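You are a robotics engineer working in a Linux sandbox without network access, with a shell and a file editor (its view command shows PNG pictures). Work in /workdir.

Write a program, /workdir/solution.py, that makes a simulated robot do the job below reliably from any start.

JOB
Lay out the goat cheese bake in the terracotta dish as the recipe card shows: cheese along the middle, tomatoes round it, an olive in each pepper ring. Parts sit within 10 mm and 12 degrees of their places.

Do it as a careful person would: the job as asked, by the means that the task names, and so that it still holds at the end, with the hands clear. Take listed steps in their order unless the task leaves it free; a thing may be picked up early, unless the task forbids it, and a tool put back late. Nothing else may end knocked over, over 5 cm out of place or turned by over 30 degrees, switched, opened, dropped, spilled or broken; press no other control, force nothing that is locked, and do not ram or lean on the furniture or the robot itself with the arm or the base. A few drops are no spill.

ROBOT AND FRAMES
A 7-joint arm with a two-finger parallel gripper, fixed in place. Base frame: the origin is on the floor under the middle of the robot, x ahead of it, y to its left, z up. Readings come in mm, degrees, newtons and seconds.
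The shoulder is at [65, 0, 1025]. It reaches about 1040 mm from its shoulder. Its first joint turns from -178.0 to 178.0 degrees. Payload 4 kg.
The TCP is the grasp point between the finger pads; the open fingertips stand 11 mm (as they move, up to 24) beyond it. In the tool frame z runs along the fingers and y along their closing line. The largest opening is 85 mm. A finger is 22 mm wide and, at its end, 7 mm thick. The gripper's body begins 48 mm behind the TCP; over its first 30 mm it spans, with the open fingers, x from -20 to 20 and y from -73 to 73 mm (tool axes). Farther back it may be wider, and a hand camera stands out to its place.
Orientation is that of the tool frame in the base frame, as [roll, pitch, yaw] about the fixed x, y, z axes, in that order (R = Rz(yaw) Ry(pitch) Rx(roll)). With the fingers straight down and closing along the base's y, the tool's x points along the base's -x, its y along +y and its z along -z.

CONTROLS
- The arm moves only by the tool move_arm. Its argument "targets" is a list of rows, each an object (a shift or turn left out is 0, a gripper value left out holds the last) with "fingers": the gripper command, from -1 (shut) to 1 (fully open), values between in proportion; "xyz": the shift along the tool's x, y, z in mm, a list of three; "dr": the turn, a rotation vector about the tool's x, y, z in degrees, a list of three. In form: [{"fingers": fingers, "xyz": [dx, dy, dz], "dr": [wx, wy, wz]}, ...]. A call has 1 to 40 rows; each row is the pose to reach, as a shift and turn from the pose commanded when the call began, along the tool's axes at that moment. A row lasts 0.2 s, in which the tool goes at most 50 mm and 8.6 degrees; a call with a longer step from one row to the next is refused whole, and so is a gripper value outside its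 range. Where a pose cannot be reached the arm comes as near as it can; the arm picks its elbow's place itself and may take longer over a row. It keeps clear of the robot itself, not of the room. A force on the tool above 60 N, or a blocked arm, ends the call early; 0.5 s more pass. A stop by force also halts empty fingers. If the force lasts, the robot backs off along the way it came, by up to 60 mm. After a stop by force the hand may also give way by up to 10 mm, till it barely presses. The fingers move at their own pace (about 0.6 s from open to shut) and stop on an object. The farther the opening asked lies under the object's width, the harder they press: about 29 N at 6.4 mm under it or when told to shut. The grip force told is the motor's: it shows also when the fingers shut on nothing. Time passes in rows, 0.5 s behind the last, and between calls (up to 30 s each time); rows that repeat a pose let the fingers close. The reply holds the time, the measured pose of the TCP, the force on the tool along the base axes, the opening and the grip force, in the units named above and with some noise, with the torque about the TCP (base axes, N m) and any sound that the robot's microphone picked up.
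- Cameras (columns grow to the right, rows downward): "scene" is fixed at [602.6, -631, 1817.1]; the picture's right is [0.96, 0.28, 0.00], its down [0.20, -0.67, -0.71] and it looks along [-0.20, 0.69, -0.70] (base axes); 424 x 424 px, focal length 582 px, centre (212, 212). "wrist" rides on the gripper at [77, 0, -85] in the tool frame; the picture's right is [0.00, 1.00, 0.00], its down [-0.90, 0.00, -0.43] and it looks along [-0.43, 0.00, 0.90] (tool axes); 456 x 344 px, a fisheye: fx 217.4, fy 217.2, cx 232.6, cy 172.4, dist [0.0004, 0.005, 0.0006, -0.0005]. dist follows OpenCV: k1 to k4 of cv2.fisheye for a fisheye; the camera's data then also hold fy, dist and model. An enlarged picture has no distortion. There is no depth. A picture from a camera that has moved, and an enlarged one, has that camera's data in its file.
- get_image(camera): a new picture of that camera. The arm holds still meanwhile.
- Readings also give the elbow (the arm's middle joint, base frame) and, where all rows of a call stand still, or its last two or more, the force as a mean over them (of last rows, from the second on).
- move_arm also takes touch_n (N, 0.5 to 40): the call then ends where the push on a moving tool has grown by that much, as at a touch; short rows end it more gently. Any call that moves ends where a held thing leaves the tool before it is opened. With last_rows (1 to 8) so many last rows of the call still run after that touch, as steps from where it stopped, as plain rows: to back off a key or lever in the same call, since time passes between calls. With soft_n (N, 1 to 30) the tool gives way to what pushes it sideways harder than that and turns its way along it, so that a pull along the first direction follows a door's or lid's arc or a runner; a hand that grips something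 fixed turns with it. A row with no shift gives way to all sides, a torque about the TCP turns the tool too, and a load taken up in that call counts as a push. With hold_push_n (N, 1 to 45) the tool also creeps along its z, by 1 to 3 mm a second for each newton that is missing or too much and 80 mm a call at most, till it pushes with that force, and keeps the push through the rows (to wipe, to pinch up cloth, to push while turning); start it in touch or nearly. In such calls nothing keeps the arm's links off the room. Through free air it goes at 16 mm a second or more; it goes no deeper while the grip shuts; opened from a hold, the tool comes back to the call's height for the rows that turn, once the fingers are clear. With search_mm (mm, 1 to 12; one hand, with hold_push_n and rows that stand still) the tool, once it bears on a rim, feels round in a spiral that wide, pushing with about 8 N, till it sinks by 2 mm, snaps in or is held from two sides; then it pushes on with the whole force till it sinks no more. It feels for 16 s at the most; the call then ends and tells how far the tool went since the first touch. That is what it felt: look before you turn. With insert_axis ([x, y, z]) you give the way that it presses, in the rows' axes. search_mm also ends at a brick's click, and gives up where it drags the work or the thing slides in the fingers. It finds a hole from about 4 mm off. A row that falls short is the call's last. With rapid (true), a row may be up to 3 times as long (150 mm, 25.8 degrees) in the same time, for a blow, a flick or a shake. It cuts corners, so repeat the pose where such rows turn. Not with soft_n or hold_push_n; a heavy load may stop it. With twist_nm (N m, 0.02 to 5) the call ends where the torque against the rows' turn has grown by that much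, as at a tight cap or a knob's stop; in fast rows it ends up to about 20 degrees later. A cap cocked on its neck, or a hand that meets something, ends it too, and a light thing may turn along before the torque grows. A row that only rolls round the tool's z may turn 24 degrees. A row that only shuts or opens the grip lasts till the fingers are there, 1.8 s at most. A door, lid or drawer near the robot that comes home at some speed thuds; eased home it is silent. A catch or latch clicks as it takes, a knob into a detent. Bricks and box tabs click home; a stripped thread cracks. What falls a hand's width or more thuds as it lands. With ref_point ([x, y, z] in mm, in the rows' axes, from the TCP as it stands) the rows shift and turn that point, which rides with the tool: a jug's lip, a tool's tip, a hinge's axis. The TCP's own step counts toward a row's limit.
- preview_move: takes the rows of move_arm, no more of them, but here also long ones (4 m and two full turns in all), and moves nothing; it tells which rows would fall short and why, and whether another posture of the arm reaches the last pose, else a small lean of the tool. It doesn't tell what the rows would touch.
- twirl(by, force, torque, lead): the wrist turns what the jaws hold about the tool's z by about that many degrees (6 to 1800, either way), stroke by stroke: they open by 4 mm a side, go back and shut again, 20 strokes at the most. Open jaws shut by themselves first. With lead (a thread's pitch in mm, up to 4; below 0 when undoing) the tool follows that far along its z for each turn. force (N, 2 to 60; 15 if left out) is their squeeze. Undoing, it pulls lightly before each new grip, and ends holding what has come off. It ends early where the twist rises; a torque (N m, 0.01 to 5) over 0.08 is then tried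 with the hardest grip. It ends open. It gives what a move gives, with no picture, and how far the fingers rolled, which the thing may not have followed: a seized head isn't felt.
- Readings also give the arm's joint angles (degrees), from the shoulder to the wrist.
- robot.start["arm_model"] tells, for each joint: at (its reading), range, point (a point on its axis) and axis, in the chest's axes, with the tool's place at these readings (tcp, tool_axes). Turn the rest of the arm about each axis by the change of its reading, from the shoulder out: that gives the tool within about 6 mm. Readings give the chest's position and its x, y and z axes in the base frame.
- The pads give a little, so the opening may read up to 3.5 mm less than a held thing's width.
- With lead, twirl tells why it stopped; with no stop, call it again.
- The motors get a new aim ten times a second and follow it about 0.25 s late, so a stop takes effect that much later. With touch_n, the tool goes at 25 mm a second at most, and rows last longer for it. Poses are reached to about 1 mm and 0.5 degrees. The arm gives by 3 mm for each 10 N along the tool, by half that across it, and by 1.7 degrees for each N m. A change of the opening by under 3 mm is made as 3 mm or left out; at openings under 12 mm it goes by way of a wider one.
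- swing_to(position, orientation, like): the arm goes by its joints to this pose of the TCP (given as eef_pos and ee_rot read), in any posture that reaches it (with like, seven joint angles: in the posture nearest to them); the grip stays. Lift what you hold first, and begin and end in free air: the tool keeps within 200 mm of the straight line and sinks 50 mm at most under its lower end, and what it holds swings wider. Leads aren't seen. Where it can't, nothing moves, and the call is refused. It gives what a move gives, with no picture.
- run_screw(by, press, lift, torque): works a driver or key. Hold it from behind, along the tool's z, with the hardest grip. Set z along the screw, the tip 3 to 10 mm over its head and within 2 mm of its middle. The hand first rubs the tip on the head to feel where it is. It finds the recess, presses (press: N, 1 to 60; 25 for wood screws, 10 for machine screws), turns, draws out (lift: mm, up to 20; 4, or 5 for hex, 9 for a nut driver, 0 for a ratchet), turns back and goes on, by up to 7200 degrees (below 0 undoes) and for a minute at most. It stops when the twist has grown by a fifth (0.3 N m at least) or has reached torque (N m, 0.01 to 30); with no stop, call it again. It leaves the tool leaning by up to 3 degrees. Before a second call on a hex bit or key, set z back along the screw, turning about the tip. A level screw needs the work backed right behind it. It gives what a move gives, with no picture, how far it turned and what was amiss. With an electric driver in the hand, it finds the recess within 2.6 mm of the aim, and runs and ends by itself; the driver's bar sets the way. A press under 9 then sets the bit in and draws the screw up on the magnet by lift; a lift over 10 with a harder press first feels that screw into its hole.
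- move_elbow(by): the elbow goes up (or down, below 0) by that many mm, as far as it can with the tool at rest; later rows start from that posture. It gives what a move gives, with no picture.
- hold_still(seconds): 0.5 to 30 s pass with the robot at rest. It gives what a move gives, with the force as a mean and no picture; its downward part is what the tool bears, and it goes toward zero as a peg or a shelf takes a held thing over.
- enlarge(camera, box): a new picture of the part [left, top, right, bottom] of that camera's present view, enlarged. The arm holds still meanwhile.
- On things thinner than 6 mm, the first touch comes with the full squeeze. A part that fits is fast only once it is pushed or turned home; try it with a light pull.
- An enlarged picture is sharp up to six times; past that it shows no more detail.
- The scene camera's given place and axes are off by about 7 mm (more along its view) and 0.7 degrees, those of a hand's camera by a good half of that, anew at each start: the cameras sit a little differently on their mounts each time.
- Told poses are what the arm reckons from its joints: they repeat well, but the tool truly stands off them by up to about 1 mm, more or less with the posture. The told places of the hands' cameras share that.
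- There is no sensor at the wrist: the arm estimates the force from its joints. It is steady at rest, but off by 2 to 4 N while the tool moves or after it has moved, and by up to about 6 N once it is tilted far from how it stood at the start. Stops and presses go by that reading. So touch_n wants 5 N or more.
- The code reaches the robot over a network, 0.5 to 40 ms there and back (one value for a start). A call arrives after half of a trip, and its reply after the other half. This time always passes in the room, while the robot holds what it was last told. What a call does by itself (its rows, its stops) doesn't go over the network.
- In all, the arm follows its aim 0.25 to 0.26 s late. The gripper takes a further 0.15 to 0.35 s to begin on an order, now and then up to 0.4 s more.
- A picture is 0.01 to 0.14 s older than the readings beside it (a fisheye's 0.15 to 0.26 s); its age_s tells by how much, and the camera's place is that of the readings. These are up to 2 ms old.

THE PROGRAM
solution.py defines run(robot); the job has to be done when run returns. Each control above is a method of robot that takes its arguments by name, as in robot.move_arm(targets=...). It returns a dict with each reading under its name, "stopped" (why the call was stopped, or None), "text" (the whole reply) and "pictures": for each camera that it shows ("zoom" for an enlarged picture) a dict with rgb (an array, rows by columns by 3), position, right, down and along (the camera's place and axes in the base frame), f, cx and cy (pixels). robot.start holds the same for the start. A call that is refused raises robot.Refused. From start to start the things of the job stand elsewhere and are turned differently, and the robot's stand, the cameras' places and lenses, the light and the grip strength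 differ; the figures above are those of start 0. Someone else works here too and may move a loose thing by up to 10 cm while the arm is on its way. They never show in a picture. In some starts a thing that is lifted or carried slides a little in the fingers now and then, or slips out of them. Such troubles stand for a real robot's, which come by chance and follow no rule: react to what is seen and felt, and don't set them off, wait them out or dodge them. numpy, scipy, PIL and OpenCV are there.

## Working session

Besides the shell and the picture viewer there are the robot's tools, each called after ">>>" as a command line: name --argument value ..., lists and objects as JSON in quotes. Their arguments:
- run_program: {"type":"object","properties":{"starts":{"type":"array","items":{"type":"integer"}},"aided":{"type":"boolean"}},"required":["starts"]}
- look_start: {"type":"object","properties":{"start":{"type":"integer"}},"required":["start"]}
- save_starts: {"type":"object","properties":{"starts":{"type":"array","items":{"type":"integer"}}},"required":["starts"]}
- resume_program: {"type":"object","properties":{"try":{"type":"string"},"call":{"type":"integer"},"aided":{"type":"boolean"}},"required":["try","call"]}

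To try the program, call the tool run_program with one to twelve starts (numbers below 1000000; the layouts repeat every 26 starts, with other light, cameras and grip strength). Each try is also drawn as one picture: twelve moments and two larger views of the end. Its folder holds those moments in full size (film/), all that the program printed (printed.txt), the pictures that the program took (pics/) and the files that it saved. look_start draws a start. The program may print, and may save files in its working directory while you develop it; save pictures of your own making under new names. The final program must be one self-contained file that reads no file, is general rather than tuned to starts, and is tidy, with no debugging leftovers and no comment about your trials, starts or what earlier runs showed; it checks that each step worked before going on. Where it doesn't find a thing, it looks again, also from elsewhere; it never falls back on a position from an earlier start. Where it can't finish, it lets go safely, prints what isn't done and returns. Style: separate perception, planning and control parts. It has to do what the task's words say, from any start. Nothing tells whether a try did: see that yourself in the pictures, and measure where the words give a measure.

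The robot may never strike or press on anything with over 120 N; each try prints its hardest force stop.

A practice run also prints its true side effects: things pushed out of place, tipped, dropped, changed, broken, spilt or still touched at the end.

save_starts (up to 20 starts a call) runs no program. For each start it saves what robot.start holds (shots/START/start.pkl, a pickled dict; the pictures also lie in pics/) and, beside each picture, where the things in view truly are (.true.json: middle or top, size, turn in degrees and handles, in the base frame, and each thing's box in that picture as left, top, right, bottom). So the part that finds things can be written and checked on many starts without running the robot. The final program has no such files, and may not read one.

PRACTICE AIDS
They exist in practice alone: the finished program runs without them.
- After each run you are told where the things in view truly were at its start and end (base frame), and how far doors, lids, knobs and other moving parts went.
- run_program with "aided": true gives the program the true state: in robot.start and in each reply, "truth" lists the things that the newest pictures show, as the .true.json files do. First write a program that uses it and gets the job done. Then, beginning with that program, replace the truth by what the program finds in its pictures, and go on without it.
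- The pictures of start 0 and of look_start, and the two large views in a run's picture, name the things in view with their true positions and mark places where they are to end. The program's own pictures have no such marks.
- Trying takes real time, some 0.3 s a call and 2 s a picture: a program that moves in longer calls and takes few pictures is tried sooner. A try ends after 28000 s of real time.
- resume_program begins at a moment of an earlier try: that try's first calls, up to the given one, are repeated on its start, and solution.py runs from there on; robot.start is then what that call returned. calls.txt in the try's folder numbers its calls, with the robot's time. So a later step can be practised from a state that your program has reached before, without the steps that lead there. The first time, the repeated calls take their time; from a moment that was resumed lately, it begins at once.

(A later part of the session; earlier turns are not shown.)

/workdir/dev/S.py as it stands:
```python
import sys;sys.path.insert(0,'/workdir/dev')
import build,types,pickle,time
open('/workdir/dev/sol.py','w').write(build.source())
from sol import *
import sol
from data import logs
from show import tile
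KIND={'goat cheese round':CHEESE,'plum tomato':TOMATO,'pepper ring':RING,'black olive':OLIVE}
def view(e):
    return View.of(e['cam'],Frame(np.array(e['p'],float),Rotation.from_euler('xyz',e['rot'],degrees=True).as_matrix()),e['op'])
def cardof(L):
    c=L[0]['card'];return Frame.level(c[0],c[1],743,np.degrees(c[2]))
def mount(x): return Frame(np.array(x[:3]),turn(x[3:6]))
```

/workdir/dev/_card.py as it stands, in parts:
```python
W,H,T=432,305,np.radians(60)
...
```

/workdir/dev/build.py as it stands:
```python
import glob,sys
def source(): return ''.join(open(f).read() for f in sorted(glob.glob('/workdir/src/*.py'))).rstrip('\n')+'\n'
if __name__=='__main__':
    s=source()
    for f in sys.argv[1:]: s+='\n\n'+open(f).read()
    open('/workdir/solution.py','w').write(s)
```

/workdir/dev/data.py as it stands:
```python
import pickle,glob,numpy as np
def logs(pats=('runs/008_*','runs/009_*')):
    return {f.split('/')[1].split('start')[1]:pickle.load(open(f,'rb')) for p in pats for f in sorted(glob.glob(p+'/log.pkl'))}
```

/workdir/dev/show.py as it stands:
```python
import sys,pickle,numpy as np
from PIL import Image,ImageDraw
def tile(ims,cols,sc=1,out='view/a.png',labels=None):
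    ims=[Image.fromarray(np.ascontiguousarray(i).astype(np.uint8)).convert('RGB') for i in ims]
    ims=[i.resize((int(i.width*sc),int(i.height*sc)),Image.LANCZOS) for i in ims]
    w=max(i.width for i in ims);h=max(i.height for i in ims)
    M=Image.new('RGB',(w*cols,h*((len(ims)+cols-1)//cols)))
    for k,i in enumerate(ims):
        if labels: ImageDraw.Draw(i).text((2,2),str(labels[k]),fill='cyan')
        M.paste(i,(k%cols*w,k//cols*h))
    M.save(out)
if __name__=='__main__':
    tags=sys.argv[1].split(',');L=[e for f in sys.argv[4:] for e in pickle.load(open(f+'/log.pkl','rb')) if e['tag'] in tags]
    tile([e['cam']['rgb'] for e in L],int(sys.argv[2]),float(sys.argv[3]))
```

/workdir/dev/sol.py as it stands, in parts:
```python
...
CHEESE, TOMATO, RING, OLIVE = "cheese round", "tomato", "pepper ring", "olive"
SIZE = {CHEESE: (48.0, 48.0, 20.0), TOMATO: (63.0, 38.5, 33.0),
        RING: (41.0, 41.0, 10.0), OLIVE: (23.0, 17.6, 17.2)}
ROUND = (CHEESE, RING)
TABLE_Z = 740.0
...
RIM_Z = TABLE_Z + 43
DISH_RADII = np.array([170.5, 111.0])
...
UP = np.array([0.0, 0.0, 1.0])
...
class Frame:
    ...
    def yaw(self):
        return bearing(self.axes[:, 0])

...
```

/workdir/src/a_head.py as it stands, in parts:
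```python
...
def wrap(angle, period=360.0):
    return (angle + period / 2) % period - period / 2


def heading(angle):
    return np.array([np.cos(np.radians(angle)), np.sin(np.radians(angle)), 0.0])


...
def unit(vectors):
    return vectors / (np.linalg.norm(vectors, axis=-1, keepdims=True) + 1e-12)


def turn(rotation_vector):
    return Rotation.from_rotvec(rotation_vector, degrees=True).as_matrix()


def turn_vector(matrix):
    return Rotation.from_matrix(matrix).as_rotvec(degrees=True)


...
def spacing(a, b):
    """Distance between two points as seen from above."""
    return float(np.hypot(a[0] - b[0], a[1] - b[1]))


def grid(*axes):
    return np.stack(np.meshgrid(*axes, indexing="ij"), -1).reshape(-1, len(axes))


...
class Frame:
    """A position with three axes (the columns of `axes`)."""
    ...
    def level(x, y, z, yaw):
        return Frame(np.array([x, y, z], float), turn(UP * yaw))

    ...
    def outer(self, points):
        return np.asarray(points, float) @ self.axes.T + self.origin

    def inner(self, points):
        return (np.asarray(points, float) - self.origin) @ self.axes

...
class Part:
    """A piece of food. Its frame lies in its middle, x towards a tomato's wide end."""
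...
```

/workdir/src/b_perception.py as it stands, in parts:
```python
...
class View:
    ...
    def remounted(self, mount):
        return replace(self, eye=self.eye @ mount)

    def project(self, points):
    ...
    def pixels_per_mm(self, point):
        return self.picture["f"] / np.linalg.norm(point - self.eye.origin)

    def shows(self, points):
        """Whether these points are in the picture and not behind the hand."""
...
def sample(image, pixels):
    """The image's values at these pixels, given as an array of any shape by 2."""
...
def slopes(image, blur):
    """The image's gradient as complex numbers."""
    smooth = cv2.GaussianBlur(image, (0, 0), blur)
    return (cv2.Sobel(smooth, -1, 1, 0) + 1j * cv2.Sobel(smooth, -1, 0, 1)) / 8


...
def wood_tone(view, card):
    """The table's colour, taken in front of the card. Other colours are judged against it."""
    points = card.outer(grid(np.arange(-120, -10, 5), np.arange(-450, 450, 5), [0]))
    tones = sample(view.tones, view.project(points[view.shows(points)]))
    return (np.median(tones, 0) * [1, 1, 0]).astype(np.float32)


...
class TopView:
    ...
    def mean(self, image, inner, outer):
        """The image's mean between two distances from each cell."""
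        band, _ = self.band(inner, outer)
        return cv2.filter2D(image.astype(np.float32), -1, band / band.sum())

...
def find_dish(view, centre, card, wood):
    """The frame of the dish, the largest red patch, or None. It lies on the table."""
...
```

```bash
cd /workdir && cat > src/c_fitting.py <<'EOF'
# ======================================================================================
# Perception: fitting outlines
# ======================================================================================

DISH, BOARD = "dish", "board"
ANGLES = np.linspace(0, 2 * np.pi, 48, endpoint=False)
SPOKES = np.column_stack([np.cos(ANGLES), np.sin(ANGLES), 0 * ANGLES])
BUMPS = 7

# What is greater inside a thing than outside, as weights of the tones; None for any change.
INSIDE = {CHEESE: None, RING: (-1, 1, 0), TOMATO: (1, 0, -0.3), OLIVE: (-0.5, -0.5, -1),
          DISH: (1, 0, 0), BOARD: (-1, -1, 0.5)}
FAINT_EDGE = {CHEESE: 0.008, RING: 0.02, TOMATO: 0.04, OLIVE: 0.05, DISH: 0.02, BOARD: 0.03}
ANY_CHANGE = np.array([1.5, 1.5, 1.0], np.float32)


def skin(kind, fullness, taper):
    """Points on the skin of an egg-like part."""
    length, width, height = np.array(SIZE[kind]) / 2
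    along, round_about = grid(np.cos(np.linspace(0, np.pi, 61)), ANGLES).T
    girth = (1 - np.abs(along) ** fullness) ** (1 / fullness) * (1 + taper * along)
    return np.column_stack([length * along, width * girth * np.cos(round_about),
                            height * girth * np.sin(round_about)])


SKINS = {TOMATO: skin(TOMATO, 2.4, 0.1), OLIVE: skin(OLIVE, 2.05, 0.0)}


def outline(kind, eye):
    """The edges of a part that show from `eye`: points and their anticlockwise tangents,
    all in the part's own frame."""
    if kind in SKINS:
        toward = unit(eye)
        side = unit(np.cross(toward, [0.6, 0.8, 0.01]))
        outward = SPOKES[:, :2] @ np.array([side, np.cross(toward, side)])
        seen = SKINS[kind] / (np.linalg.norm(eye) - SKINS[kind] @ toward)[:, None]
        return SKINS[kind][(seen @ outward.T).argmax(0)], np.cross(toward, outward)
    radius, half = SIZE[kind][0] / 2 - 0.4, SIZE[kind][2] / 2 - 0.4
    tangents = np.cross(UP, SPOKES)
    facing = SPOKES @ eye > radius
    if kind == CHEESE:
        clear = SPOKES @ eye > radius + 0.1 * abs(eye[2])
        return (np.r_[radius * SPOKES + half * UP, (radius * SPOKES - half * UP)[clear]],
                np.r_[tangents, tangents[clear]])
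    ends = np.where(facing, -half, half)[:, None] * UP
    hole = (radius - 4) * SPOKES - ends
    through = hole + (eye - hole) * (2 * ends[:, 2:] / (eye - hole)[:, 2:])
    clear = np.hypot(through[:, 0], through[:, 1]) < radius - 4.3
    return np.r_[radius * SPOKES + ends, hole[clear]], np.r_[tangents, -tangents[clear]]


def bumped(points, bumps):
    """The points of a round part, moved in or out by its small unevenness."""
    angle = np.arctan2(points[:, 1], points[:, 0])
    waves = [np.ones_like(angle)] + [wave(k * angle) for k in (2, 3, 4) for wave in (np.cos, np.sin)]
    return points + unit(points * [1, 1, 0]) * (bumps @ waves)[:, None]


def outward_in(view, points, tangents):
    """The pixels of edge points, and the direction out of the thing at each."""
    pixels = view.project(points)
    along = unit(view.project(points + tangents) - pixels)
    return pixels, along[:, ::-1] * [-1, 1]


@dataclass(frozen=True, eq=False)
class Edges:
    """Where a view shows an edge near each of some expected points, and how clearly."""
    view: View
    pixels: np.ndarray
    outward: np.ndarray
    weights: np.ndarray
    shown: np.ndarray
    scale: float

    @staticmethod
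    def near(view, kind, points, tangents, reach):
        pixels, outward = outward_in(view, points, tangents)
        scale = view.pixels_per_mm(points.mean(0))
        steps = int(2 * reach * scale) + 7
        offsets = np.arange(-steps, steps + 1) / 2
        line = pixels[:, None] + outward[:, None] * offsets[:, None]
        along = outward[:, None, ::-1] * [1, -1]
        profile = np.mean([sample(view.tones, line + shift * along) for shift in range(-3, 4)], 0)
        drop = -2 * ndimage.gaussian_filter1d(profile, 2, axis=1, order=1)
        strength = (np.linalg.norm(drop * ANY_CHANGE, axis=-1) if INSIDE[kind] is None
                    else np.maximum(drop @ INSIDE[kind], 0))
        clarity = strength ** 2 / (strength ** 2 + FAINT_EDGE[kind] ** 2)
        peak = strength == ndimage.maximum_filter1d(strength, 7, axis=1)
        within = np.abs(offsets) <= reach * scale + 0.5
        merit = peak * within * clarity * strength ** 0.3 * np.exp(-(offsets / (reach * scale + 1)) ** 2)
        rows, best = np.arange(len(points)), merit.argmax(1).clip(1, 2 * steps - 1)
        before, at, after = (strength[rows, best + k] for k in (-1, 0, 1))
        nudge = np.clip((after - before) / (2 * at - before - after + 1e-9) / 4, -0.25, 0.25)
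        shown = view.shows(points)
        return Edges(view, pixels + outward * (offsets[best] + nudge)[:, None], outward,
                     clarity[rows, best] * (merit.max(1) > 0) * shown, shown, scale)

    def misses(self, points, view=None):
        """How far these points lie outside the edges that were found, in mm."""
        pixels = (view or self.view).project(points)
        return ((pixels - self.pixels) * self.outward).sum(1) / self.scale


def settle(kind, views, shape, values, doubt, reaches, tolerance, aim=lambda view, values: view):
    """Change the values till the outline that they describe lies on the views' edges.

    shape(view, values) gives the outline as the view sees it now, as a function that
    returns its points and tangents for any values. `doubt` is how far each value may
    well be off. Returns the values and the share of the outline that lies on edges.
    """
    first = values = np.array(values, float)
    for reach in reaches:
        drawn = [shape(view, values) for view in views]
        found = [Edges.near(aim(view, values), kind, *draw(values), reach)
                 for view, draw in zip(views, drawn)]
        weights = np.concatenate([edges.weights for edges in found])

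        def misses(trial):
            return np.concatenate([edges.misses(draw(trial)[0], aim(view, trial))
                                   for view, draw, edges in zip(views, drawn, found)])

        for _ in range(3):
            now = misses(values)
            change = np.column_stack([misses(values + step) - now for step in np.diag(doubt) / 100]) * 100
            trust = weights / (1 + (now / max(tolerance, reach / 3)) ** 2) ** 2 / tolerance ** 2
            values = values - doubt * np.linalg.solve(
                change.T * trust @ change + np.eye(len(values)),
                change.T * trust @ now + (values - first) / doubt)
    shown = sum(edges.shown.sum() for edges in found)
    support = weights @ np.exp(-(misses(values) / (2 * tolerance)) ** 2)
    return values, support / max(shown, len(weights) / 2)


def edge_field(view, kind):
    """For each pixel the direction out of the thing, if an edge of it runs near by."""
    faint = FAINT_EDGE[kind]
    if INSIDE[kind] is None:
        square = (slopes(view.tones * ANY_CHANGE, 1.5) ** 2).sum(-1)
        edges = square / (np.abs(square) + faint ** 2)
    else:
        drop = -slopes(view.tones @ np.float32(INSIDE[kind]), 1.0)
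        edges = drop * np.abs(drop) / (np.abs(drop) ** 2 + faint ** 2)
    return cv2.merge([edges.real.astype(np.float32), edges.imag.astype(np.float32)])


def likely_frames(views, kind, centre, turns, shifts, count):
    """The best few of all these turns and shifts of a part, judged by the views' edges."""
    scores = np.zeros((len(turns), len(shifts)))
    for view in views:
        edges = cv2.GaussianBlur(edge_field(view, kind), (0, 0), view.pixels_per_mm(centre))
        moves = view.project(centre + shifts) - view.project(centre)
        for row, axes in zip(scores, turns):
            frame = Frame(centre, axes)
            points, tangents = outline(kind, frame.inner(view.eye.origin))
            pixels, outward = outward_in(view, frame.outer(points), tangents @ axes.T)
            wanted = (outward @ [1, 1j]) ** (2 if INSIDE[kind] is None else 1)
            wanted = np.column_stack([wanted.real, wanted.imag]) / len(points)
            row += sample(edges, pixels + moves[:, None]).reshape(len(shifts), -1) @ wanted.ravel()
    return [Frame(centre + shifts[scores[k].argmax()], turns[k])
            for k in np.argsort(-scores.max(1))[:count]]


def refine_part(views, kind, frame, shift_doubt, turn_doubt):
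    """Fit a part that is nearly in this frame. The doubts go along the frame's axes."""
    def posed(values):
        return frame @ Frame(values[:3], turn(values[3:6]))

    def shape(view, values):
        points, tangents = outline(kind, posed(values).inner(view.eye.origin))

        def draw(trial):
            pose = posed(trial)
            body = bumped(points, trial[6:]) if kind in ROUND else points * (1 + trial[6] / SIZE[kind][1])
            return pose.outer(body), tangents @ pose.axes.T
        return draw

    doubt = np.r_[shift_doubt, turn_doubt, [0.15] + [0.5] * (BUMPS - 1) if kind in ROUND else 0.2]
    values, support = settle(kind, views, shape, 0 * doubt, doubt, (3, 2, 1.5, 1), 0.4)
    return Part(kind, posed(values), support)


def level_turns(kind):
    if kind in ROUND:
        return [np.eye(3)]
    return [turn(UP * yaw) for yaw in range(0, 360 if kind == TOMATO else 180, 15)]


def measure_part(views, guess):
    """Fit a part near a guess to close views from different sides. It may lean."""
    kind, turns = guess.kind, level_turns(guess.kind)
    if kind in ROUND:
        turns += [turn(tilt * heading(side)) for tilt, step in ((12, 45), (22, 30), (33, 24))
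                  for side in range(0, 360, step)]
    shifts = grid(np.arange(-14, 15, 2), np.arange(-14, 15, 2), np.arange(-9, 16, 3))
    turn_doubt = [10, 10, 0.01] if kind in ROUND else [0.5, 0.5, 10]
    fits = [refine_part(views, kind, frame, [5, 5, 5], turn_doubt)
            for frame in likely_frames(views, kind, guess.centre, turns, shifts, 4)]
    return max(fits, key=lambda part: part.score)


def rim_shape(values):
    """The dish's outline for the values x, y and yaw."""
    dish = Frame.level(values[0], values[1], RIM_Z - 2, values[2])
    spokes = np.r_[SPOKES, SPOKES @ turn(UP * 180 / len(SPOKES))]
    radii = np.r_[DISH_RADII, 0]
    return dish.outer(spokes * radii), unit(np.cross(UP, spokes) * radii) @ dish.axes.T


def measure_dish(views, dish):
    """Fit the dish's rim. Returns its frame and how well the views bear it out."""
    values, support = settle(DISH, views, lambda *_: rim_shape, [*dish.origin[:2], dish.yaw],
                             np.array([10, 10, 5.0]), (8, 4, 2), 0.5)
    return Frame.level(values[0], values[1], TABLE_Z, values[2]), support


def measure_mount(views, dish):
    """How the wrist camera sits off its told place, from views of the dish's rim."""
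    def mount(values):
        return Frame(values[3:6], turn(values[6:]))

    values, support = settle(DISH, views, lambda *_: rim_shape, [*dish.origin[:2], dish.yaw] + [0] * 6,
                             np.array([20, 20, 5, 4, 4, 4, 0.5, 0.5, 0.5]), (12, 8, 5, 3, 2), 0.5,
                             lambda view, values: view.remounted(mount(values)))
    return mount(values), Frame.level(values[0], values[1], TABLE_Z, values[2]), support


EOF
cat > dev/t_cal.py <<'EOF'
from S import *
out={}
for s,L in logs().items():
    V=[view(e) for e in L if e['tag']=='survey'];card=cardof(L);wood=wood_tone(V[1],card);T=L[0]['truth']
    t0=time.time();d=find_dish(V[1],card.outer([-230,0,0]),card,wood)
    m,d,sup=measure_mount([view(e) for e in L if e['tag']=='dishz'],d)
    out[s]=np.r_[m.origin,turn_vector(m.axes)]
    print(s,out[s].round(2),'dish',(d.origin-T[0]['centre'])[:2].round(1),round(wrap(d.yaw-T[0]['yaw'],180),1),round(sup,2),'%.1fs'%(time.time()-t0))
pickle.dump(out,open('dev/cal.pkl','wb'))
EOF
cat > dev/t_fit.py <<'EOF'
from S import *
cal=pickle.load(open('dev/cal.pkl','rb'))
rng=np.random.default_rng(0)
def draw(v,p):
    im=v.picture['rgb'].copy();pts,_=outline(p.kind,p.frame.inner(v.eye.origin))
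    for q in v.project(p.frame.outer(pts)): cv2.circle(im,tuple(int(x) for x in np.round(q*16)),20,(0,255,255),-1,cv2.LINE_AA,4)
    return im
if __name__=='__main__':
  rows={k:[] for k in SIZE};bad=[];lab=[]
  for s,L in logs().items():
    for i in range(11):
        E=[e for e in L if e.get('obj')==i and e['tag'] in 'AB'];t=E[0]['thing'];k=KIND[t['name']]
        if len(sys.argv)>1 and sys.argv[1] not in k: continue
        now=[q for q in E[1]['truth'] if q['name']==t['name']];t=min(now,key=lambda q:spacing(q['centre'],t['centre']))
        V=[view(e).remounted(mount(cal[s])) for e in E];X=np.array(t['centre'])
        t0=time.time();p=measure_part(V,Part(k,Frame.level(*(X[:2]+rng.uniform(-7,7,2)),746+SIZE[k][2]/2,0)))
        e=p.centre-X;dy=0 if k in ROUND else wrap(p.frame.yaw-t['yaw'],360 if k==TOMATO else 180)
        el=V[0].tool.axes.T@e
        r=[*el,p.frame.tilt-t['tilt'],dy,p.score,time.time()-t0,int(s)];rows[k].append(r)
        if np.hypot(*e[:2])>3 or abs(r[3])>5 or abs(dy)>5 or p.score<.6:
            print(s,i,k,t['tilt'],np.round(r,2));bad+=[draw(v,p) for v in V];lab+=['%s/%d'%(s,i)]*2
  for k,r in rows.items():
    if r: r=np.array(r)[:,:7];print(k,'\n med',np.median(r,0).round(2),'\n std',r.std(0).round(2),'\n min',r.min(0).round(2),'\n max',r.max(0).round(2))
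  A=np.array(sum(rows.values(),[]))
  for s in np.unique(A[:,7]): print(int(s),np.median(A[A[:,7]==s,:3],0).round(1),end='; ')
  if bad: tile(bad[:24],6,.66,labels=lab)
EOF
python3 dev/t_cal.py && python3 dev/t_fit.py
```

```text
12 [ 3.86 -0.26 -5.28 -0.36 -0.91 -0.83] dish [-0.1 -1.6] -0.6 0.53 0.2s
18 [  0.25 -11.63  -4.74  -1.73  -0.29   0.59] dish [-2.7  0.4] -0.5 0.47 0.2s
19 [ 0.07  4.4  -2.9   0.06  0.95 -1.42] dish [-1.5  1.4] 2.6 0.51 0.2s
9 [-0.5   5.35  0.35  0.62  0.53 -1.71] dish [ 0.3 -0.3] 1.2 0.57 0.2s
10 [ 8.61  5.1  -2.25  0.32 -0.98 -1.66] dish [ 0.1 -0.1] 1.4 0.49 0.2s
14 [ 5.86  5.85 -2.07  0.31 -0.79 -0.69] dish [ 1.  -0.5] 0.1 0.52 0.2s
17 [ 3.14  0.8   1.69 -0.52 -0.17 -0.28] dish [1.2 1.1] -0.3 0.56 0.2s
20 [ 2.26 -9.65 -4.77 -1.39 -0.69  1.23] dish [-0.3  0.8] -1.5 0.44 0.2s
22 [-4.38 -1.32 -6.08  0.11  0.04  2.02] dish [0.7 0.5] -0.9 0.52 0.2s
25 [ 0.99  0.85 -5.97 -0.45 -1.06 -0.32] dish [ 2.1 -1.4] -0.9 0.54 0.2s
4 [-2.37  9.   -3.43  1.3  -0.02  0.59] dish [-3.4 -0.5] 1.0 0.49 0.2s
5 [ 6.6  -2.05 -3.86 -0.65 -0.44 -2.08] dish [0.9 0.2] 2.0 0.61 0.2s
12 0 tomato 0 [ 1.71  2.65 -7.18  0.09  2.15  0.49  0.22 12.  ]
12 1 tomato 0 [ 0.74  3.11 -6.18  0.02  1.6   0.52  0.21 12.  ]
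12 2 cheese round 0 [ 1.5   3.6  -7.6   4.42  0.    0.79  0.36 12.  ]
12 3 pepper ring 0 [ 0.85  3.29 -8.59  3.33  0.    0.72  0.41 12.  ]
12 4 pepper ring 0 [ 1.56  3.54 -8.71  4.44  0.    0.76  0.4  12.  ]
12 5 pepper ring 0 [ 1.43  4.29 -7.65  5.1   0.    0.65  0.42 12.  ]
12 6 olive 0 [ 1.46e+00  3.94e+00 -7.39e+00  1.00e-02 -4.00e-01  8.20e-01  1.40e-01
  1.20e+01]
12 7 cheese round 0 [ 1.2   3.99 -4.44  3.11  0.    0.84  0.35 12.  ]
12 8 olive 0 [ 1.85  3.98 -8.25  0.03  7.73  0.67  0.14 12.  ]
12 9 cheese round 0 [ 1.65  3.73 -6.25  3.23  0.    0.83  0.35 12.  ]
12 10 olive 0 [ 1.75  3.97 -7.06  0.03  1.7   0.81  0.14 12.  ]
18 0 tomato 0 [ 3.14 -1.82  1.03  0.   -6.4   0.5   0.21 18.  ]
18 1 tomato 0 [ 3.21 -1.18 -0.61  0.03 -5.26  0.49  0.2  18.  ]
18 2 cheese round 0 [ 3.19 -1.06 -2.13  7.21  0.    0.82  0.34 18.  ]
18 3 olive 0 [ 4.65e+00 -1.13e+00 -4.61e+00  1.00e-02  4.75e+00  6.10e-01  1.40e-01
  1.80e+01]
18 4 cheese round 0 [ 3.38 -1.81 -5.07  8.52  0.    0.81  0.35 18.  ]
18 5 olive 0 [ 4.620e+00 -1.290e+00 -4.580e+00  1.000e-02 -1.357e+01  5.800e-01
  1.400e-01  1.800e+01]
18 6 olive 0 [ 4.90e+00 -8.30e-01 -4.79e+00  1.00e-02  1.30e-01  5.80e-01  1.40e-01
  1.80e+01]
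18 7 pepper ring 27 [ 4.8  -1.68 -4.16  9.27  0.    0.67  0.41 18.  ]
18 8 cheese round 0 [ 4.2  -1.56 -4.14  7.61  0.    0.83  0.35 18.  ]
18 9 pepper ring 0 [ 4.09 -1.59 -3.94  6.54  0.    0.64  0.43 18.  ]
18 10 pepper ring 0 [ 4.57 -1.63 -5.78 10.88  0.    0.65  0.41 18.  ]
19 0 tomato 0 [ 0.34 -3.26 -3.78  0.04 11.94  0.43  0.21 19.  ]
19 1 tomato 0 [-1.2800e+00  5.7000e-01 -2.6000e-01  1.0000e-01  1.7121e+02  4.1000e-01
  2.1000e-01  1.9000e+01]
19 2 pepper ring 0 [-1.08 -1.13 -4.08 12.7   0.    0.55  0.42 19.  ]
19 3 olive 0 [-0.92 -2.48 -5.51  0.03  2.03  0.53  0.15 19.  ]
19 4 pepper ring 34 [-2.13 -2.82 -4.19 -2.51  0.    0.52  0.45 19.  ]
19 5 olive 0 [-1.03 -1.12 -6.2   0.04  2.72  0.55  0.15 19.  ]
19 6 pepper ring 0 [-0.51 -1.89 -6.22 11.07  0.    0.51  0.47 19.  ]
19 7 cheese round 0 [-0.49 -3.26 -8.62  0.45  0.    0.66  0.4  19.  ]
19 8 cheese round 0 [-2.99 -2.55 -8.42 18.14  0.    0.67  0.41 19.  ]
19 9 olive 0 [-4.97e+00 -3.27e+00  1.15e+00  1.00e-02  2.23e+00  5.30e-01  1.50e-01
  1.90e+01]
19 10 cheese round 21 [ -2.19  -1.59  -6.02 -10.59   0.     0.7    0.4   19.  ]
9 0 tomato 0 [-1.65  1.91  0.5   0.04 -0.49  0.46  0.24  9.  ]
9 1 tomato 0 [-2.330e+00  2.680e+00  7.900e-01  1.100e-01  1.695e+02  4.400e-01
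  2.400e-01  9.000e+00]
9 2 pepper ring 0 [-1.95  1.33 -4.96  6.4   0.    0.58  0.44  9.  ]
9 3 pepper ring 0 [-3.73  0.68 -9.34  8.99  0.    0.53  0.46  9.  ]
9 4 cheese round 0 [-3.29  0.51 -7.74 17.52  0.    0.74  0.39  9.  ]
9 5 olive 0 [-1.75  2.2  -2.54  0.02  2.34  0.56  0.15  9.  ]
9 6 olive 0 [-1.230e+00  4.300e-01 -3.690e+00  1.000e-02  2.068e+01  4.900e-01
  1.600e-01  9.000e+00]
9 8 olive 0 [-3.610e+00  9.200e-01 -2.510e+00  1.000e-02  3.161e+01  5.200e-01
  1.500e-01  9.000e+00]
9 9 pepper ring 24 [-3.82  1.06 -6.19 -4.5   0.    0.64  0.6   9.  ]
9 10 cheese round 17 [ -3.95   3.24 -11.58  -9.19   0.     0.74   0.49   9.  ]
10 0 tomato 0 [-3.11  4.56 -7.42  0.05  0.63  0.47  0.31 10.  ]
10 1 tomato 0 [-1.8600e+00  2.7200e+00 -8.6600e+00  4.0000e-02  1.6862e+02  4.2000e-01
  3.0000e-01  1.0000e+01]
10 2 cheese round 0 [-2.72  4.9  -7.11  3.31  0.    0.81  0.51 10.  ]
10 3 cheese round 0 [-2.57  5.6  -7.25  6.21  0.    0.82  0.5  10.  ]
10 4 pepper ring 0 [-3.27  6.37 -9.07  0.95  0.    0.71  0.6  10.  ]
10 5 cheese round 0 [ -1.74   5.22 -10.07   6.49   0.     0.83   0.48  10.  ]
10 6 olive 0 [-2.89  5.76 -9.01  0.01 -9.68  0.59  0.22 10.  ]
10 7 olive 0 [-2.46  6.38 -9.87  0.02 -8.97  0.62  0.2  10.  ]
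10 8 olive 0 [ -2.83   5.64  -9.85   0.02 -10.09   0.58   0.2   10.  ]
10 9 pepper ring 0 [-1.88  6.98 -9.02  2.23  0.    0.66  0.6  10.  ]
10 10 pepper ring 0 [-3.06  5.08 -6.18 11.99  0.    0.6   0.6  10.  ]
14 0 tomato 0 [-2.62  4.84 -6.6   0.06 -0.21  0.58  0.29 14.  ]
14 1 tomato 0 [-2.39  5.07 -7.55  0.05  0.23  0.61  0.28 14.  ]
14 2 cheese round 0 [-2.89  4.79 -6.22  1.86  0.    0.88  0.49 14.  ]
14 3 cheese round 0 [-3.17  5.19 -6.64  5.75  0.    0.89  0.61 14.  ]
14 4 olive 0 [-2.72  5.54 -8.06  0.04  0.17  0.89  0.2  14.  ]
14 5 pepper ring 19 [-2.85  4.99 -8.29  7.47  0.    0.76  0.63 14.  ]
14 6 pepper ring 0 [-3.43  5.01 -8.1   7.07  0.    0.79  0.64 14.  ]
14 7 cheese round 0 [-3.15  5.48 -6.77  1.42  0.    0.91  0.57 14.  ]
14 8 pepper ring 0 [-3.07  5.92 -9.07  8.88  0.    0.78  0.73 14.  ]
14 9 olive 0 [-2.57  5.57 -8.13  0.09 -0.51  0.88  0.26 14.  ]
14 10 olive 0 [-2.9   5.44 -8.05  0.06  0.66  0.84  0.25 14.  ]
17 0 tomato 0 [ 2.19  1.33 -7.17  0.02  4.67  0.51  0.37 17.  ]
17 1 tomato 0 [ 1.07  1.16 -4.78  0.02  0.6   0.54  0.33 17.  ]
17 7 pepper ring 0 [ 1.4   1.91 -7.89  5.21  0.    0.77  0.54 17.  ]
17 8 pepper ring 0 [ 1.69  1.36 -7.02  7.06  0.    0.75  0.52 17.  ]
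17 10 cheese round 18 [ 1.85  2.72 -3.04 -2.42  0.    0.86  0.41 17.  ]
20 0 tomato 0 [  3.29   0.37   1.67   0.07 -10.47   0.52   0.24  20.  ]
20 1 tomato 0 [ 2.91e+00  6.70e-01  7.70e-01  1.00e-02 -8.26e+00  5.00e-01  2.50e-01
  2.00e+01]
20 2 cheese round 0 [ 4.71 -0.5  -4.24  5.93  0.    0.77  0.41 20.  ]
20 3 cheese round 0 [ 3.54  0.42 -2.73  9.23  0.    0.78  0.41 20.  ]
20 4 olive 0 [ 3.390e+00 -6.200e-01 -1.640e+00  1.000e-02 -2.478e+01  5.300e-01
  1.700e-01  2.000e+01]
20 5 olive 0 [ 2.57e+00 -3.15e+00  8.78e+00  1.00e-02 -1.96e+00  5.90e-01  1.60e-01
  2.00e+01]
20 6 pepper ring 0 [ 4.71 -0.03 -4.87  6.11  0.    0.57  0.49 20.  ]
20 7 pepper ring 24 [ 3.82 -0.34 -2.79  9.18  0.    0.6   0.46 20.  ]
20 8 cheese round 0 [ 1.59 -5.57  8.73 19.67  0.    0.67  0.4  20.  ]
20 9 pepper ring 0 [ 4.31 -1.51 -2.83  7.59  0.    0.58  0.45 20.  ]
20 10 olive 125 [   4.4    -1.75   -2.96 -124.99   -4.55    0.6     0.15   20.  ]
22 0 tomato 0 [-1.4800e+00 -4.0000e-01  4.1000e+00  1.0000e-02  1.7752e+02  3.9000e-01
  2.2000e-01  2.2000e+01]
22 1 tomato 0 [-2.81 -1.69  3.32  0.05  8.5   0.44  0.23 22.  ]
22 2 pepper ring 0 [-4.07 -0.77  0.63  9.19  0.    0.53  0.44 22.  ]
22 3 pepper ring 0 [-0.13 -1.47  0.13  6.59  0.    0.6   0.45 22.  ]
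22 5 olive 0 [ 0.17 -0.78 -0.19  0.03 -2.41  0.53  0.14 22.  ]
22 6 cheese round 0 [-2.07 -2.9   8.28  4.47  0.    0.62  0.37 22.  ]
22 7 olive 0 [-6.80e-01 -2.67e+00  5.13e+00  2.00e-02 -5.10e-01  5.60e-01  1.40e-01
  2.20e+01]
22 9 olive 0 [-3.57e+00 -7.20e-01  7.80e-01  2.00e-02  4.50e-01  5.40e-01  1.50e-01
  2.20e+01]
22 10 pepper ring 0 [-0.31 -1.77  2.71  8.8   0.    0.59  0.42 22.  ]
25 0 tomato 0 [ 0.33  1.82 -7.08  0.16 -0.89  0.58  0.2  25.  ]
25 1 tomato 0 [ 9.10e-01  2.30e+00 -4.86e+00  1.00e-02 -2.34e+00  5.80e-01  2.00e-01
  2.50e+01]
25 3 pepper ring 0 [ 0.78  2.58 -9.47  8.89  0.    0.78  0.41 25.  ]
25 4 pepper ring 0 [ 1.41  3.07 -7.98  5.72  0.    0.82  0.41 25.  ]
25 6 cheese round 0 [-0.47  3.16 -7.46  6.53  0.    0.88  0.36 25.  ]
25 8 cheese round 0 [ 0.13  3.44 -7.11  6.58  0.    0.87  0.36 25.  ]
25 9 pepper ring 31 [ 0.78  3.8  -6.53  6.08  0.    0.72  0.42 25.  ]
25 10 olive 0 [ 1.15e+00  3.62e+00 -7.64e+00  1.00e-02  1.26e+00  8.50e-01  1.50e-01
  2.50e+01]
4 0 tomato 0 [-5.78 -1.47 -1.79  0.04  7.8   0.45  0.21  4.  ]
4 1 tomato 0 [-8.06 -0.35  0.04  0.07 -3.46  0.56  0.21  4.  ]
4 2 pepper ring 0 [-8.59 -0.29 -3.64 11.36  0.    0.67  0.42  4.  ]
4 3 olive 0 [-7.67  0.43 -5.63  0.01  9.6   0.57  0.14  4.  ]
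4 4 olive 0 [-7.32  0.68 -3.13  0.01  6.11  0.63  0.14  4.  ]
4 5 pepper ring 0 [-7.86  0.87 -3.87 11.53  0.    0.69  0.41  4.  ]
4 6 pepper ring 0 [-7.96  1.14 -3.32 11.82  0.    0.7   0.42  4.  ]
4 7 cheese round 24 [-8.86  1.06 -2.15 -3.66  0.    0.88  0.52  4.  ]
4 8 cheese round 0 [-8.88  1.   -2.43  3.92  0.    0.85  0.49  4.  ]
4 9 olive 0 [-8.3   0.79 -1.27  0.03 -0.42  0.69  0.21  4.  ]
4 10 cheese round 0 [-8.2   1.17 -1.74  5.35  0.    0.81  0.54  4.  ]
5 0 tomato 0 [1.9100e+00 6.8000e+00 1.6800e+00 3.0000e-02 1.7312e+02 4.4000e-01
 3.0000e-01 5.0000e+00]
5 1 tomato 0 [1.3500e+00 8.7900e+00 4.2800e+00 2.0000e-02 1.7682e+02 4.5000e-01
 3.3000e-01 5.0000e+00]
5 2 pepper ring 0 [-0.55  4.64 -4.02  9.41  0.    0.52  0.57  5.  ]
5 3 olive 0 [ 0.63  5.62 -8.35  0.04  7.24  0.48  0.22  5.  ]
5 4 pepper ring 0 [ 0.58  4.51 -6.91  3.31  0.    0.55  0.6   5.  ]
5 5 cheese round 0 [ 1.36  6.73  0.38 11.26  0.    0.67  0.4   5.  ]
5 6 olive 0 [-0.24  4.84 -6.98  0.05  2.4   0.55  0.14  5.  ]
5 7 olive 0 [-0.01  4.75 -5.19  0.04  3.3   0.55  0.15  5.  ]
5 8 pepper ring 0 [-0.75  4.26 -4.85  6.08  0.    0.55  0.42  5.  ]
5 9 cheese round 0 [ 3.3   5.83 -3.28 11.72  0.    0.69  0.41  5.  ]
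5 10 cheese round 17 [-0.3   5.81 -8.72 -4.07  0.    0.71  0.37  5.  ]
cheese round 
 med [-0.31  2.   -5.32  4.45  0.    0.81  0.4 ] 
 std [3.36 3.11 4.79 6.34 0.   0.09 0.07] 
 min [ -8.88  -5.57 -11.58 -10.59   0.     0.61   0.33] 
 max [ 4.71  6.73  9.58 19.67  0.    0.91  0.61]
tomato 
 med [ 0.34  1.57 -1.2   0.04  1.12  0.49  0.23] 
 std [2.850e+00 2.820e+00 4.140e+00 4.000e-02 7.499e+01 6.000e-02 5.000e-02] 
 min [ -8.06  -3.26  -8.66   0.   -10.47   0.39   0.2 ] 
 max [3.2900e+00 8.7900e+00 4.2800e+00 1.6000e-01 1.7752e+02 6.1000e-01
 3.7000e-01]
pepper ring 
 med [-0.41  1.34 -6.18  7.07  0.    0.65  0.45] 
 std [3.44 2.74 2.89 3.8  0.   0.09 0.09] 
 min [-8.59 -2.82 -9.47 -4.5   0.    0.51  0.4 ] 
 max [ 4.8   6.98  2.71 12.7   0.    0.82  0.73]
olive 
 med [-0.12  2.   -5.76  0.02  0.96  0.59  0.15] 
 std [ 3.33  2.91  4.06 20.54  8.9   0.12  0.03] 
 min [  -8.3    -3.27   -9.87 -124.99  -24.78    0.48    0.14] 
 max [ 4.9   6.38  8.78  0.09 31.61  0.89  0.26]
4 [-8.1  0.8 -2.4]; 5 [ 0.6  5.6 -4.9]; 9 [-2.3  1.2 -3.7]; 10 [-2.7  5.6 -9. ]; 12 [ 1.5  3.7 -7.4]; 14 [-2.9  5.2 -8. ]; 17 [ 1.7  1.9 -5.9]; 18 [ 4.2 -1.6 -4.2]; 19 [-1.1 -2.5 -5.5]; 20 [ 3.5 -0.5 -2.7]; 22 [-1.5 -1.7  2.7]; 25 [ 0.8  2.8 -7.2]; 
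```

```bash
cd /workdir && cat > dev/rimv.py <<'EOF'
from S import *
out=[]
LL=logs()
for s in ('12','18','10','25'):
    E=[e for e in LL[s] if e['tag']=='dishz']
    for e in E: out.append(e['cam']['rgb'])
tile(out,4,1.05)
EOF
python3 dev/rimv.py
```

```text
(no output)
```

View /workdir/view/a.png

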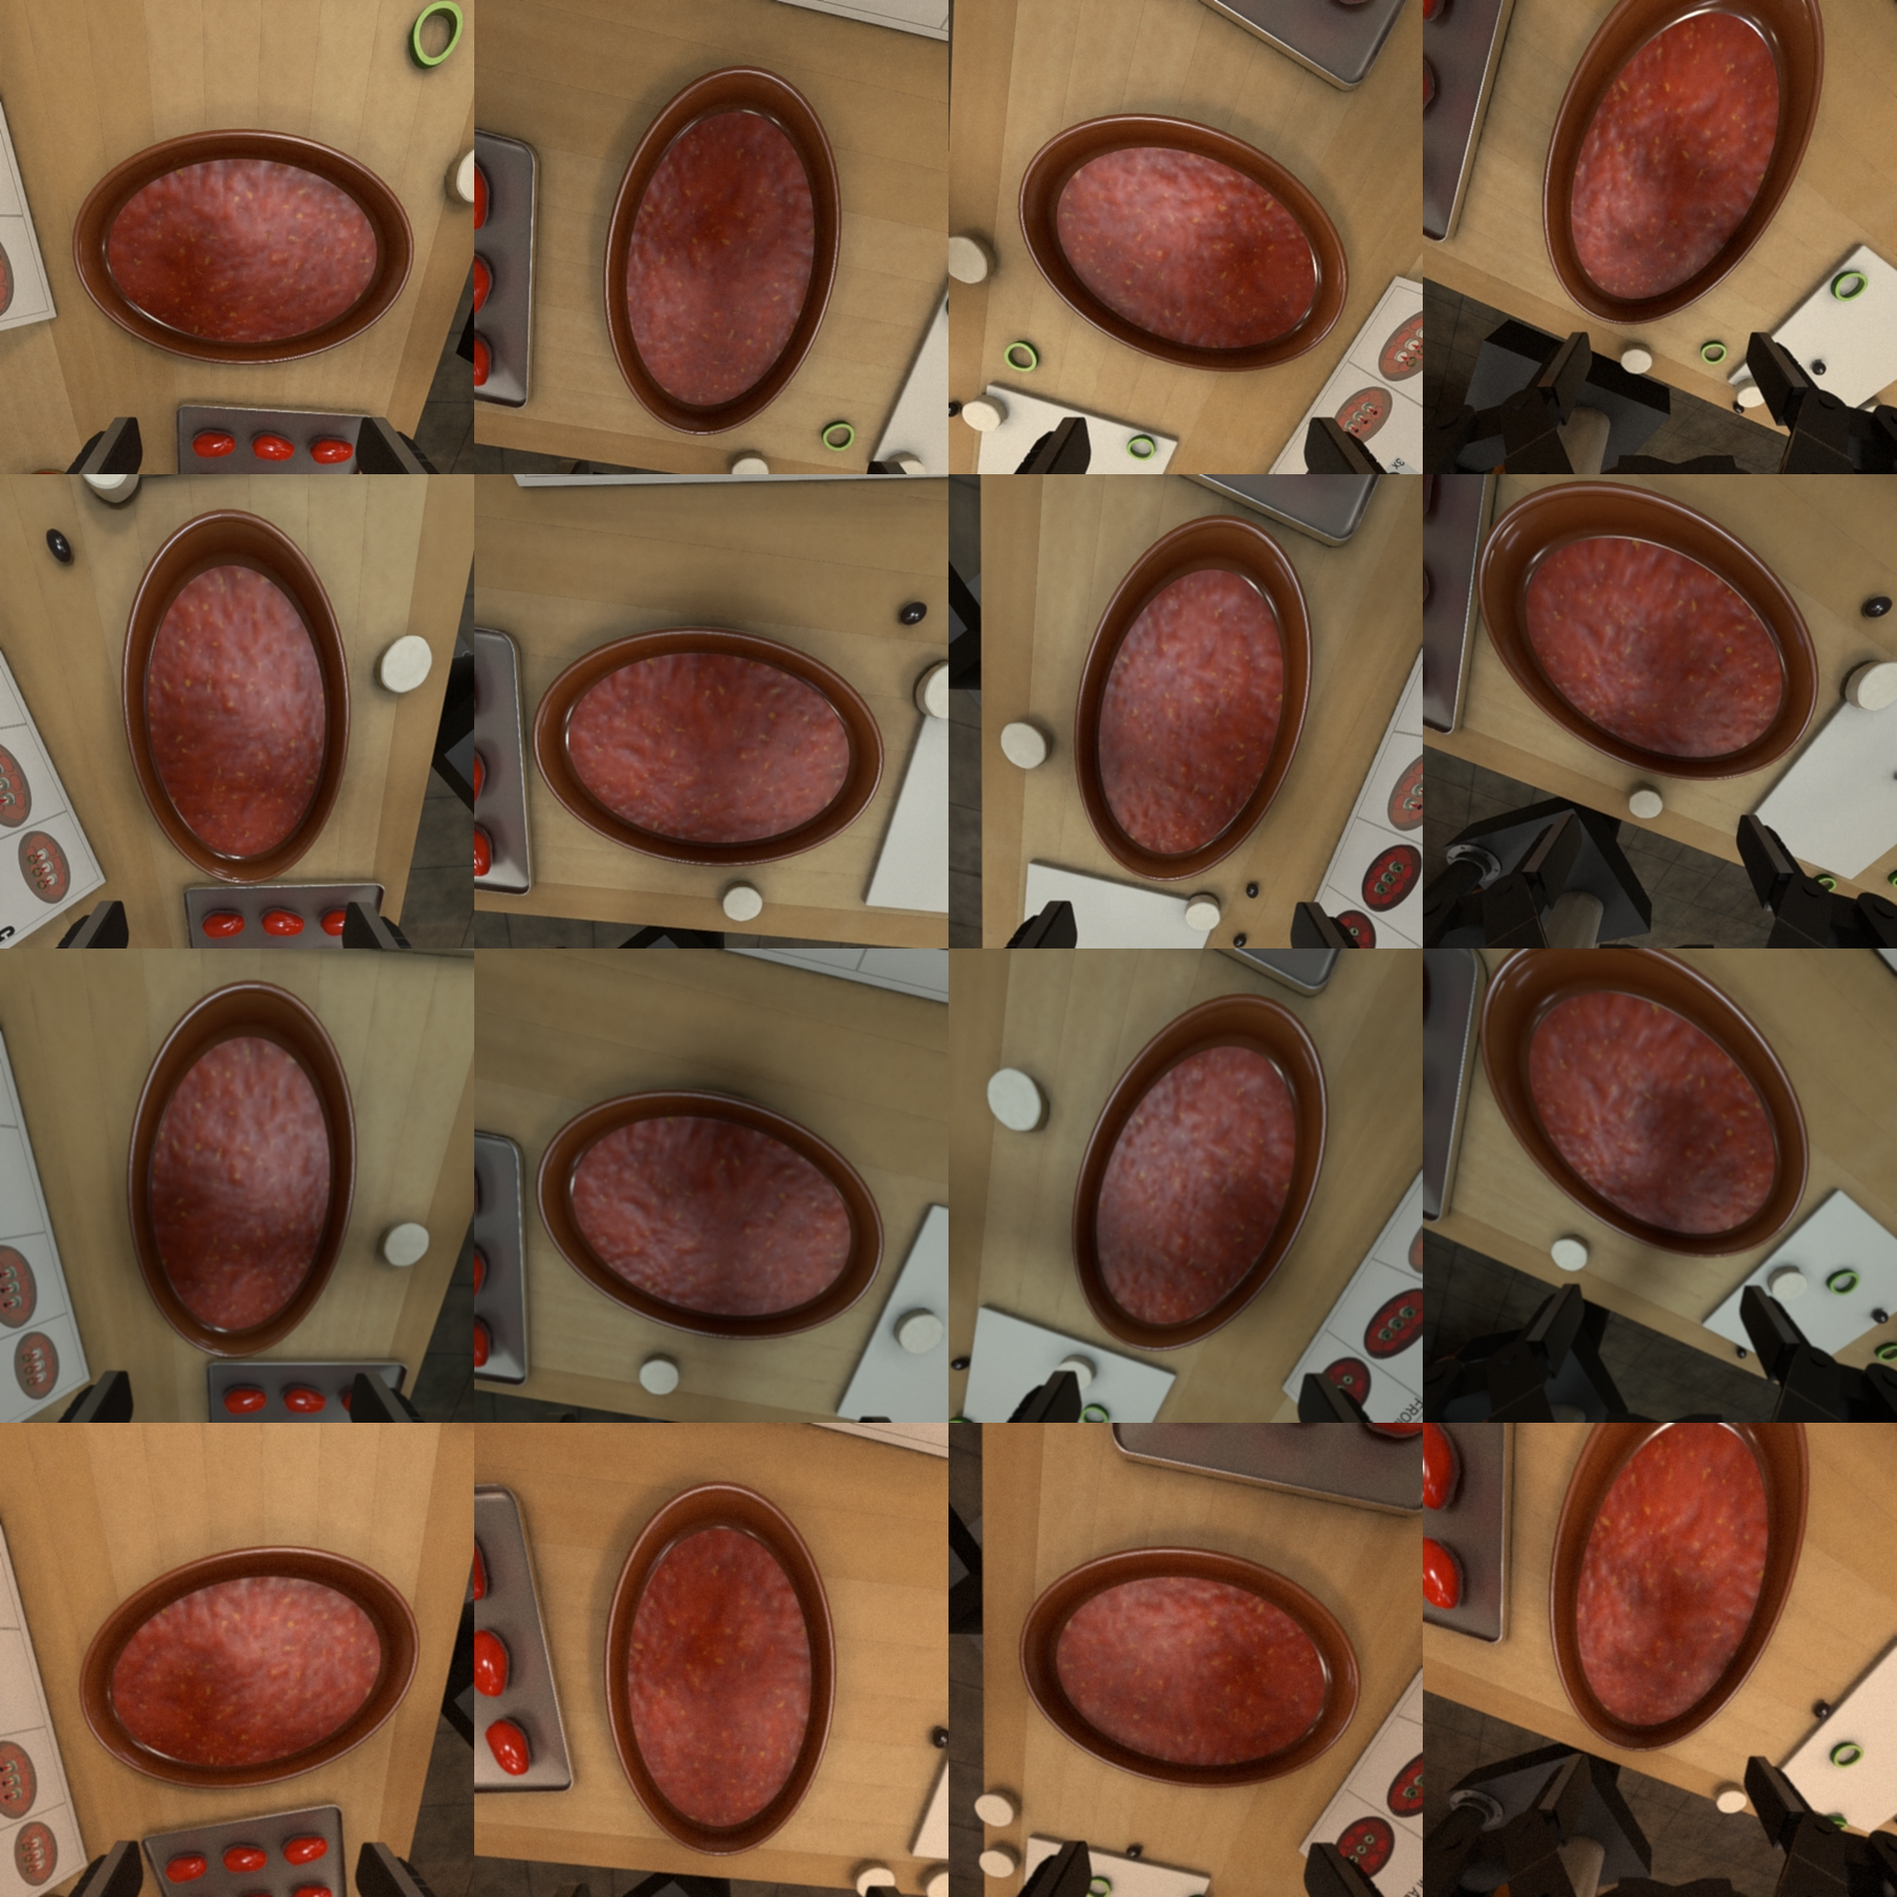

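```bash
cd /workdir && python3 dev/cal1.py free | cut -c1-120 && cat > dev/rimp.py <<'EOF'
from S import *
cal=pickle.load(open('dev/cal.pkl','rb'))
np.set_printoptions(linewidth=200,suppress=True)
for s,L in list(logs().items())[::4]:
    V=[view(e).remounted(mount(cal[s])) for e in L if e['tag']=='dishz'];T=L[0]['truth'][0]
    P=[]
    for v in V:
        p,t=rim_shape([*T['centre'][:2],T['yaw']]);n=np.cross(t,UP)
        P.append(sample(v.tones,v.project(p[:,None]+n[:,None]*np.arange(6,-14,-1.)[:,None]))[v.shows(p)])
    P=np.concatenate(P);print(s);print((np.median(P-P[:,:1],0).T*100).round().astype(int))
EOF
python3 dev/rimp.py
```

```text
12 [-2.51 -0.27  4.39  0.25 -0.34  0.13] [-1.13  0.49 -0.55] [170.  110.9] 0.19 [[-0.7, -0.1, -2.7], [-0.8, -0.4, -1.5],
18 [ 1.89 -3.32  4.39  0.26 -0.09 -0.24] [-0.74  0.25  0.4 ] [170.4 111. ] 0.23 [[0.2, -0.2, -2.8], [0.2, 0.6, -2.6], [0
19 [ 1.79 -2.62  5.11 -0.04  0.    0.49] [-0.61  1.31  0.12] [170.  110.5] 0.24 [[-0.4, 2.8, -6.3], [-0.4, 1.2, -4.7], [
9 [ 0.22 -3.17  6.82  0.06 -0.61  0.28] [ 0.54 -0.06 -0.81] [170.1 110.6] 0.23 [[-0.1, -0.2, -4.5], [0.2, -0.2, -6.1], [
10 [-3.29 -0.18  6.14  0.36  0.15 -0.21] [-0.74  0.4   0.25] [169.5 110.9] 0.33 [[-1.8, 0.8, -5.4], [-1.2, -0.3, -1.4], 
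14 [-4.57 -2.09  5.9  -0.01  0.42 -0.04] [ 0.79 -0.14 -0.31] [169.6 110.6] 0.22 [[0.2, 0.1, -4.7], [0.0, 0.0, -5.2], [0.
17 [ 3.37  1.28 10.91  0.06 -0.12 -0.65] [ 0.43 -1.04  1.  ] [169.6 110.5] 0.22 [[0.2, -1.5, -5.5], [-0.1, -2.1, -3.4], 
20 [ 1.56 -3.04  5.42  0.41 -0.11  0.2 ] [ 0.94  1.17 -0.44] [169.5 110.5] 0.28 [[-0.2, 0.9, -5.2], [-0.3, -0.2, -4.7], 
22 [ 1.71 -4.92 -3.06 -0.06  0.11 -0.81] [ 0.97 -0.18  0.8 ] [169.2 110.3] 0.23 [[-1.2, 0.4, -15.9], [-0.4, -1.7, -3.8],
25 [-3.4  -2.38  3.2  -0.4  -0.42 -0.34] [-0.31 -0.88  0.08] [169.9 111. ] 0.23 [[0.5, -0.4, -2.7], [-0.4, 0.5, -7.4], [
4 [-3.39 -4.68 -3.17  0.    0.21 -0.06] [-1.06  0.37  0.39] [170.1 110.8] 0.22 [[-0.6, 1.0, -4.3], [0.2, 0.9, -4.1], [-1
5 [-2.57 -3.01  5.5  -0.07 -0.04  0.06] [ 0.34  0.36 -0.13] [169.5 110.5] 0.24 [[-0.4, -0.1, -5.2], [0.3, 1.0, -5.0], [1
12
[[   0    0    0    0    0    1    5   13   16   15   16   24   35   43   45   44   45   46   49   50]
 [   0    0    0   -1   -1   -2   -1    1   -2  -11  -13   -3   15   34   43   41   42   44   45   48]
 [   0   -1   -2   -2   -4   -6  -15  -36  -43  -35  -33  -61  -89  -97  -94  -94  -98 -101 -104 -109]]
10
[[   0    0    0    0    1    2    7   13   16   12   11   18   32   40   43   43   43   45   46   48]
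 [   0    0    0    0   -1   -1   -1   -1   -6  -15  -17  -11    6   24   34   37   39   41   42   43]
 [   0   -1   -1   -2   -3   -7  -19  -36  -41  -24  -22  -42  -69  -89  -97  -94  -95  -98 -102 -106]]
22
[[   0    0    0    0    0    0    1    9   20   22   19   19   33   40   45   47   46   46   48   50]
 [   0    0    0    0   -1   -1   -2    2    6    1   -8   -9    7   21   35   38   39   41   43   45]
 [   0   -1   -1   -2   -2   -4   -4  -21  -50  -51  -40  -37  -71  -87  -99 -100 -101 -104 -109 -113]]
```

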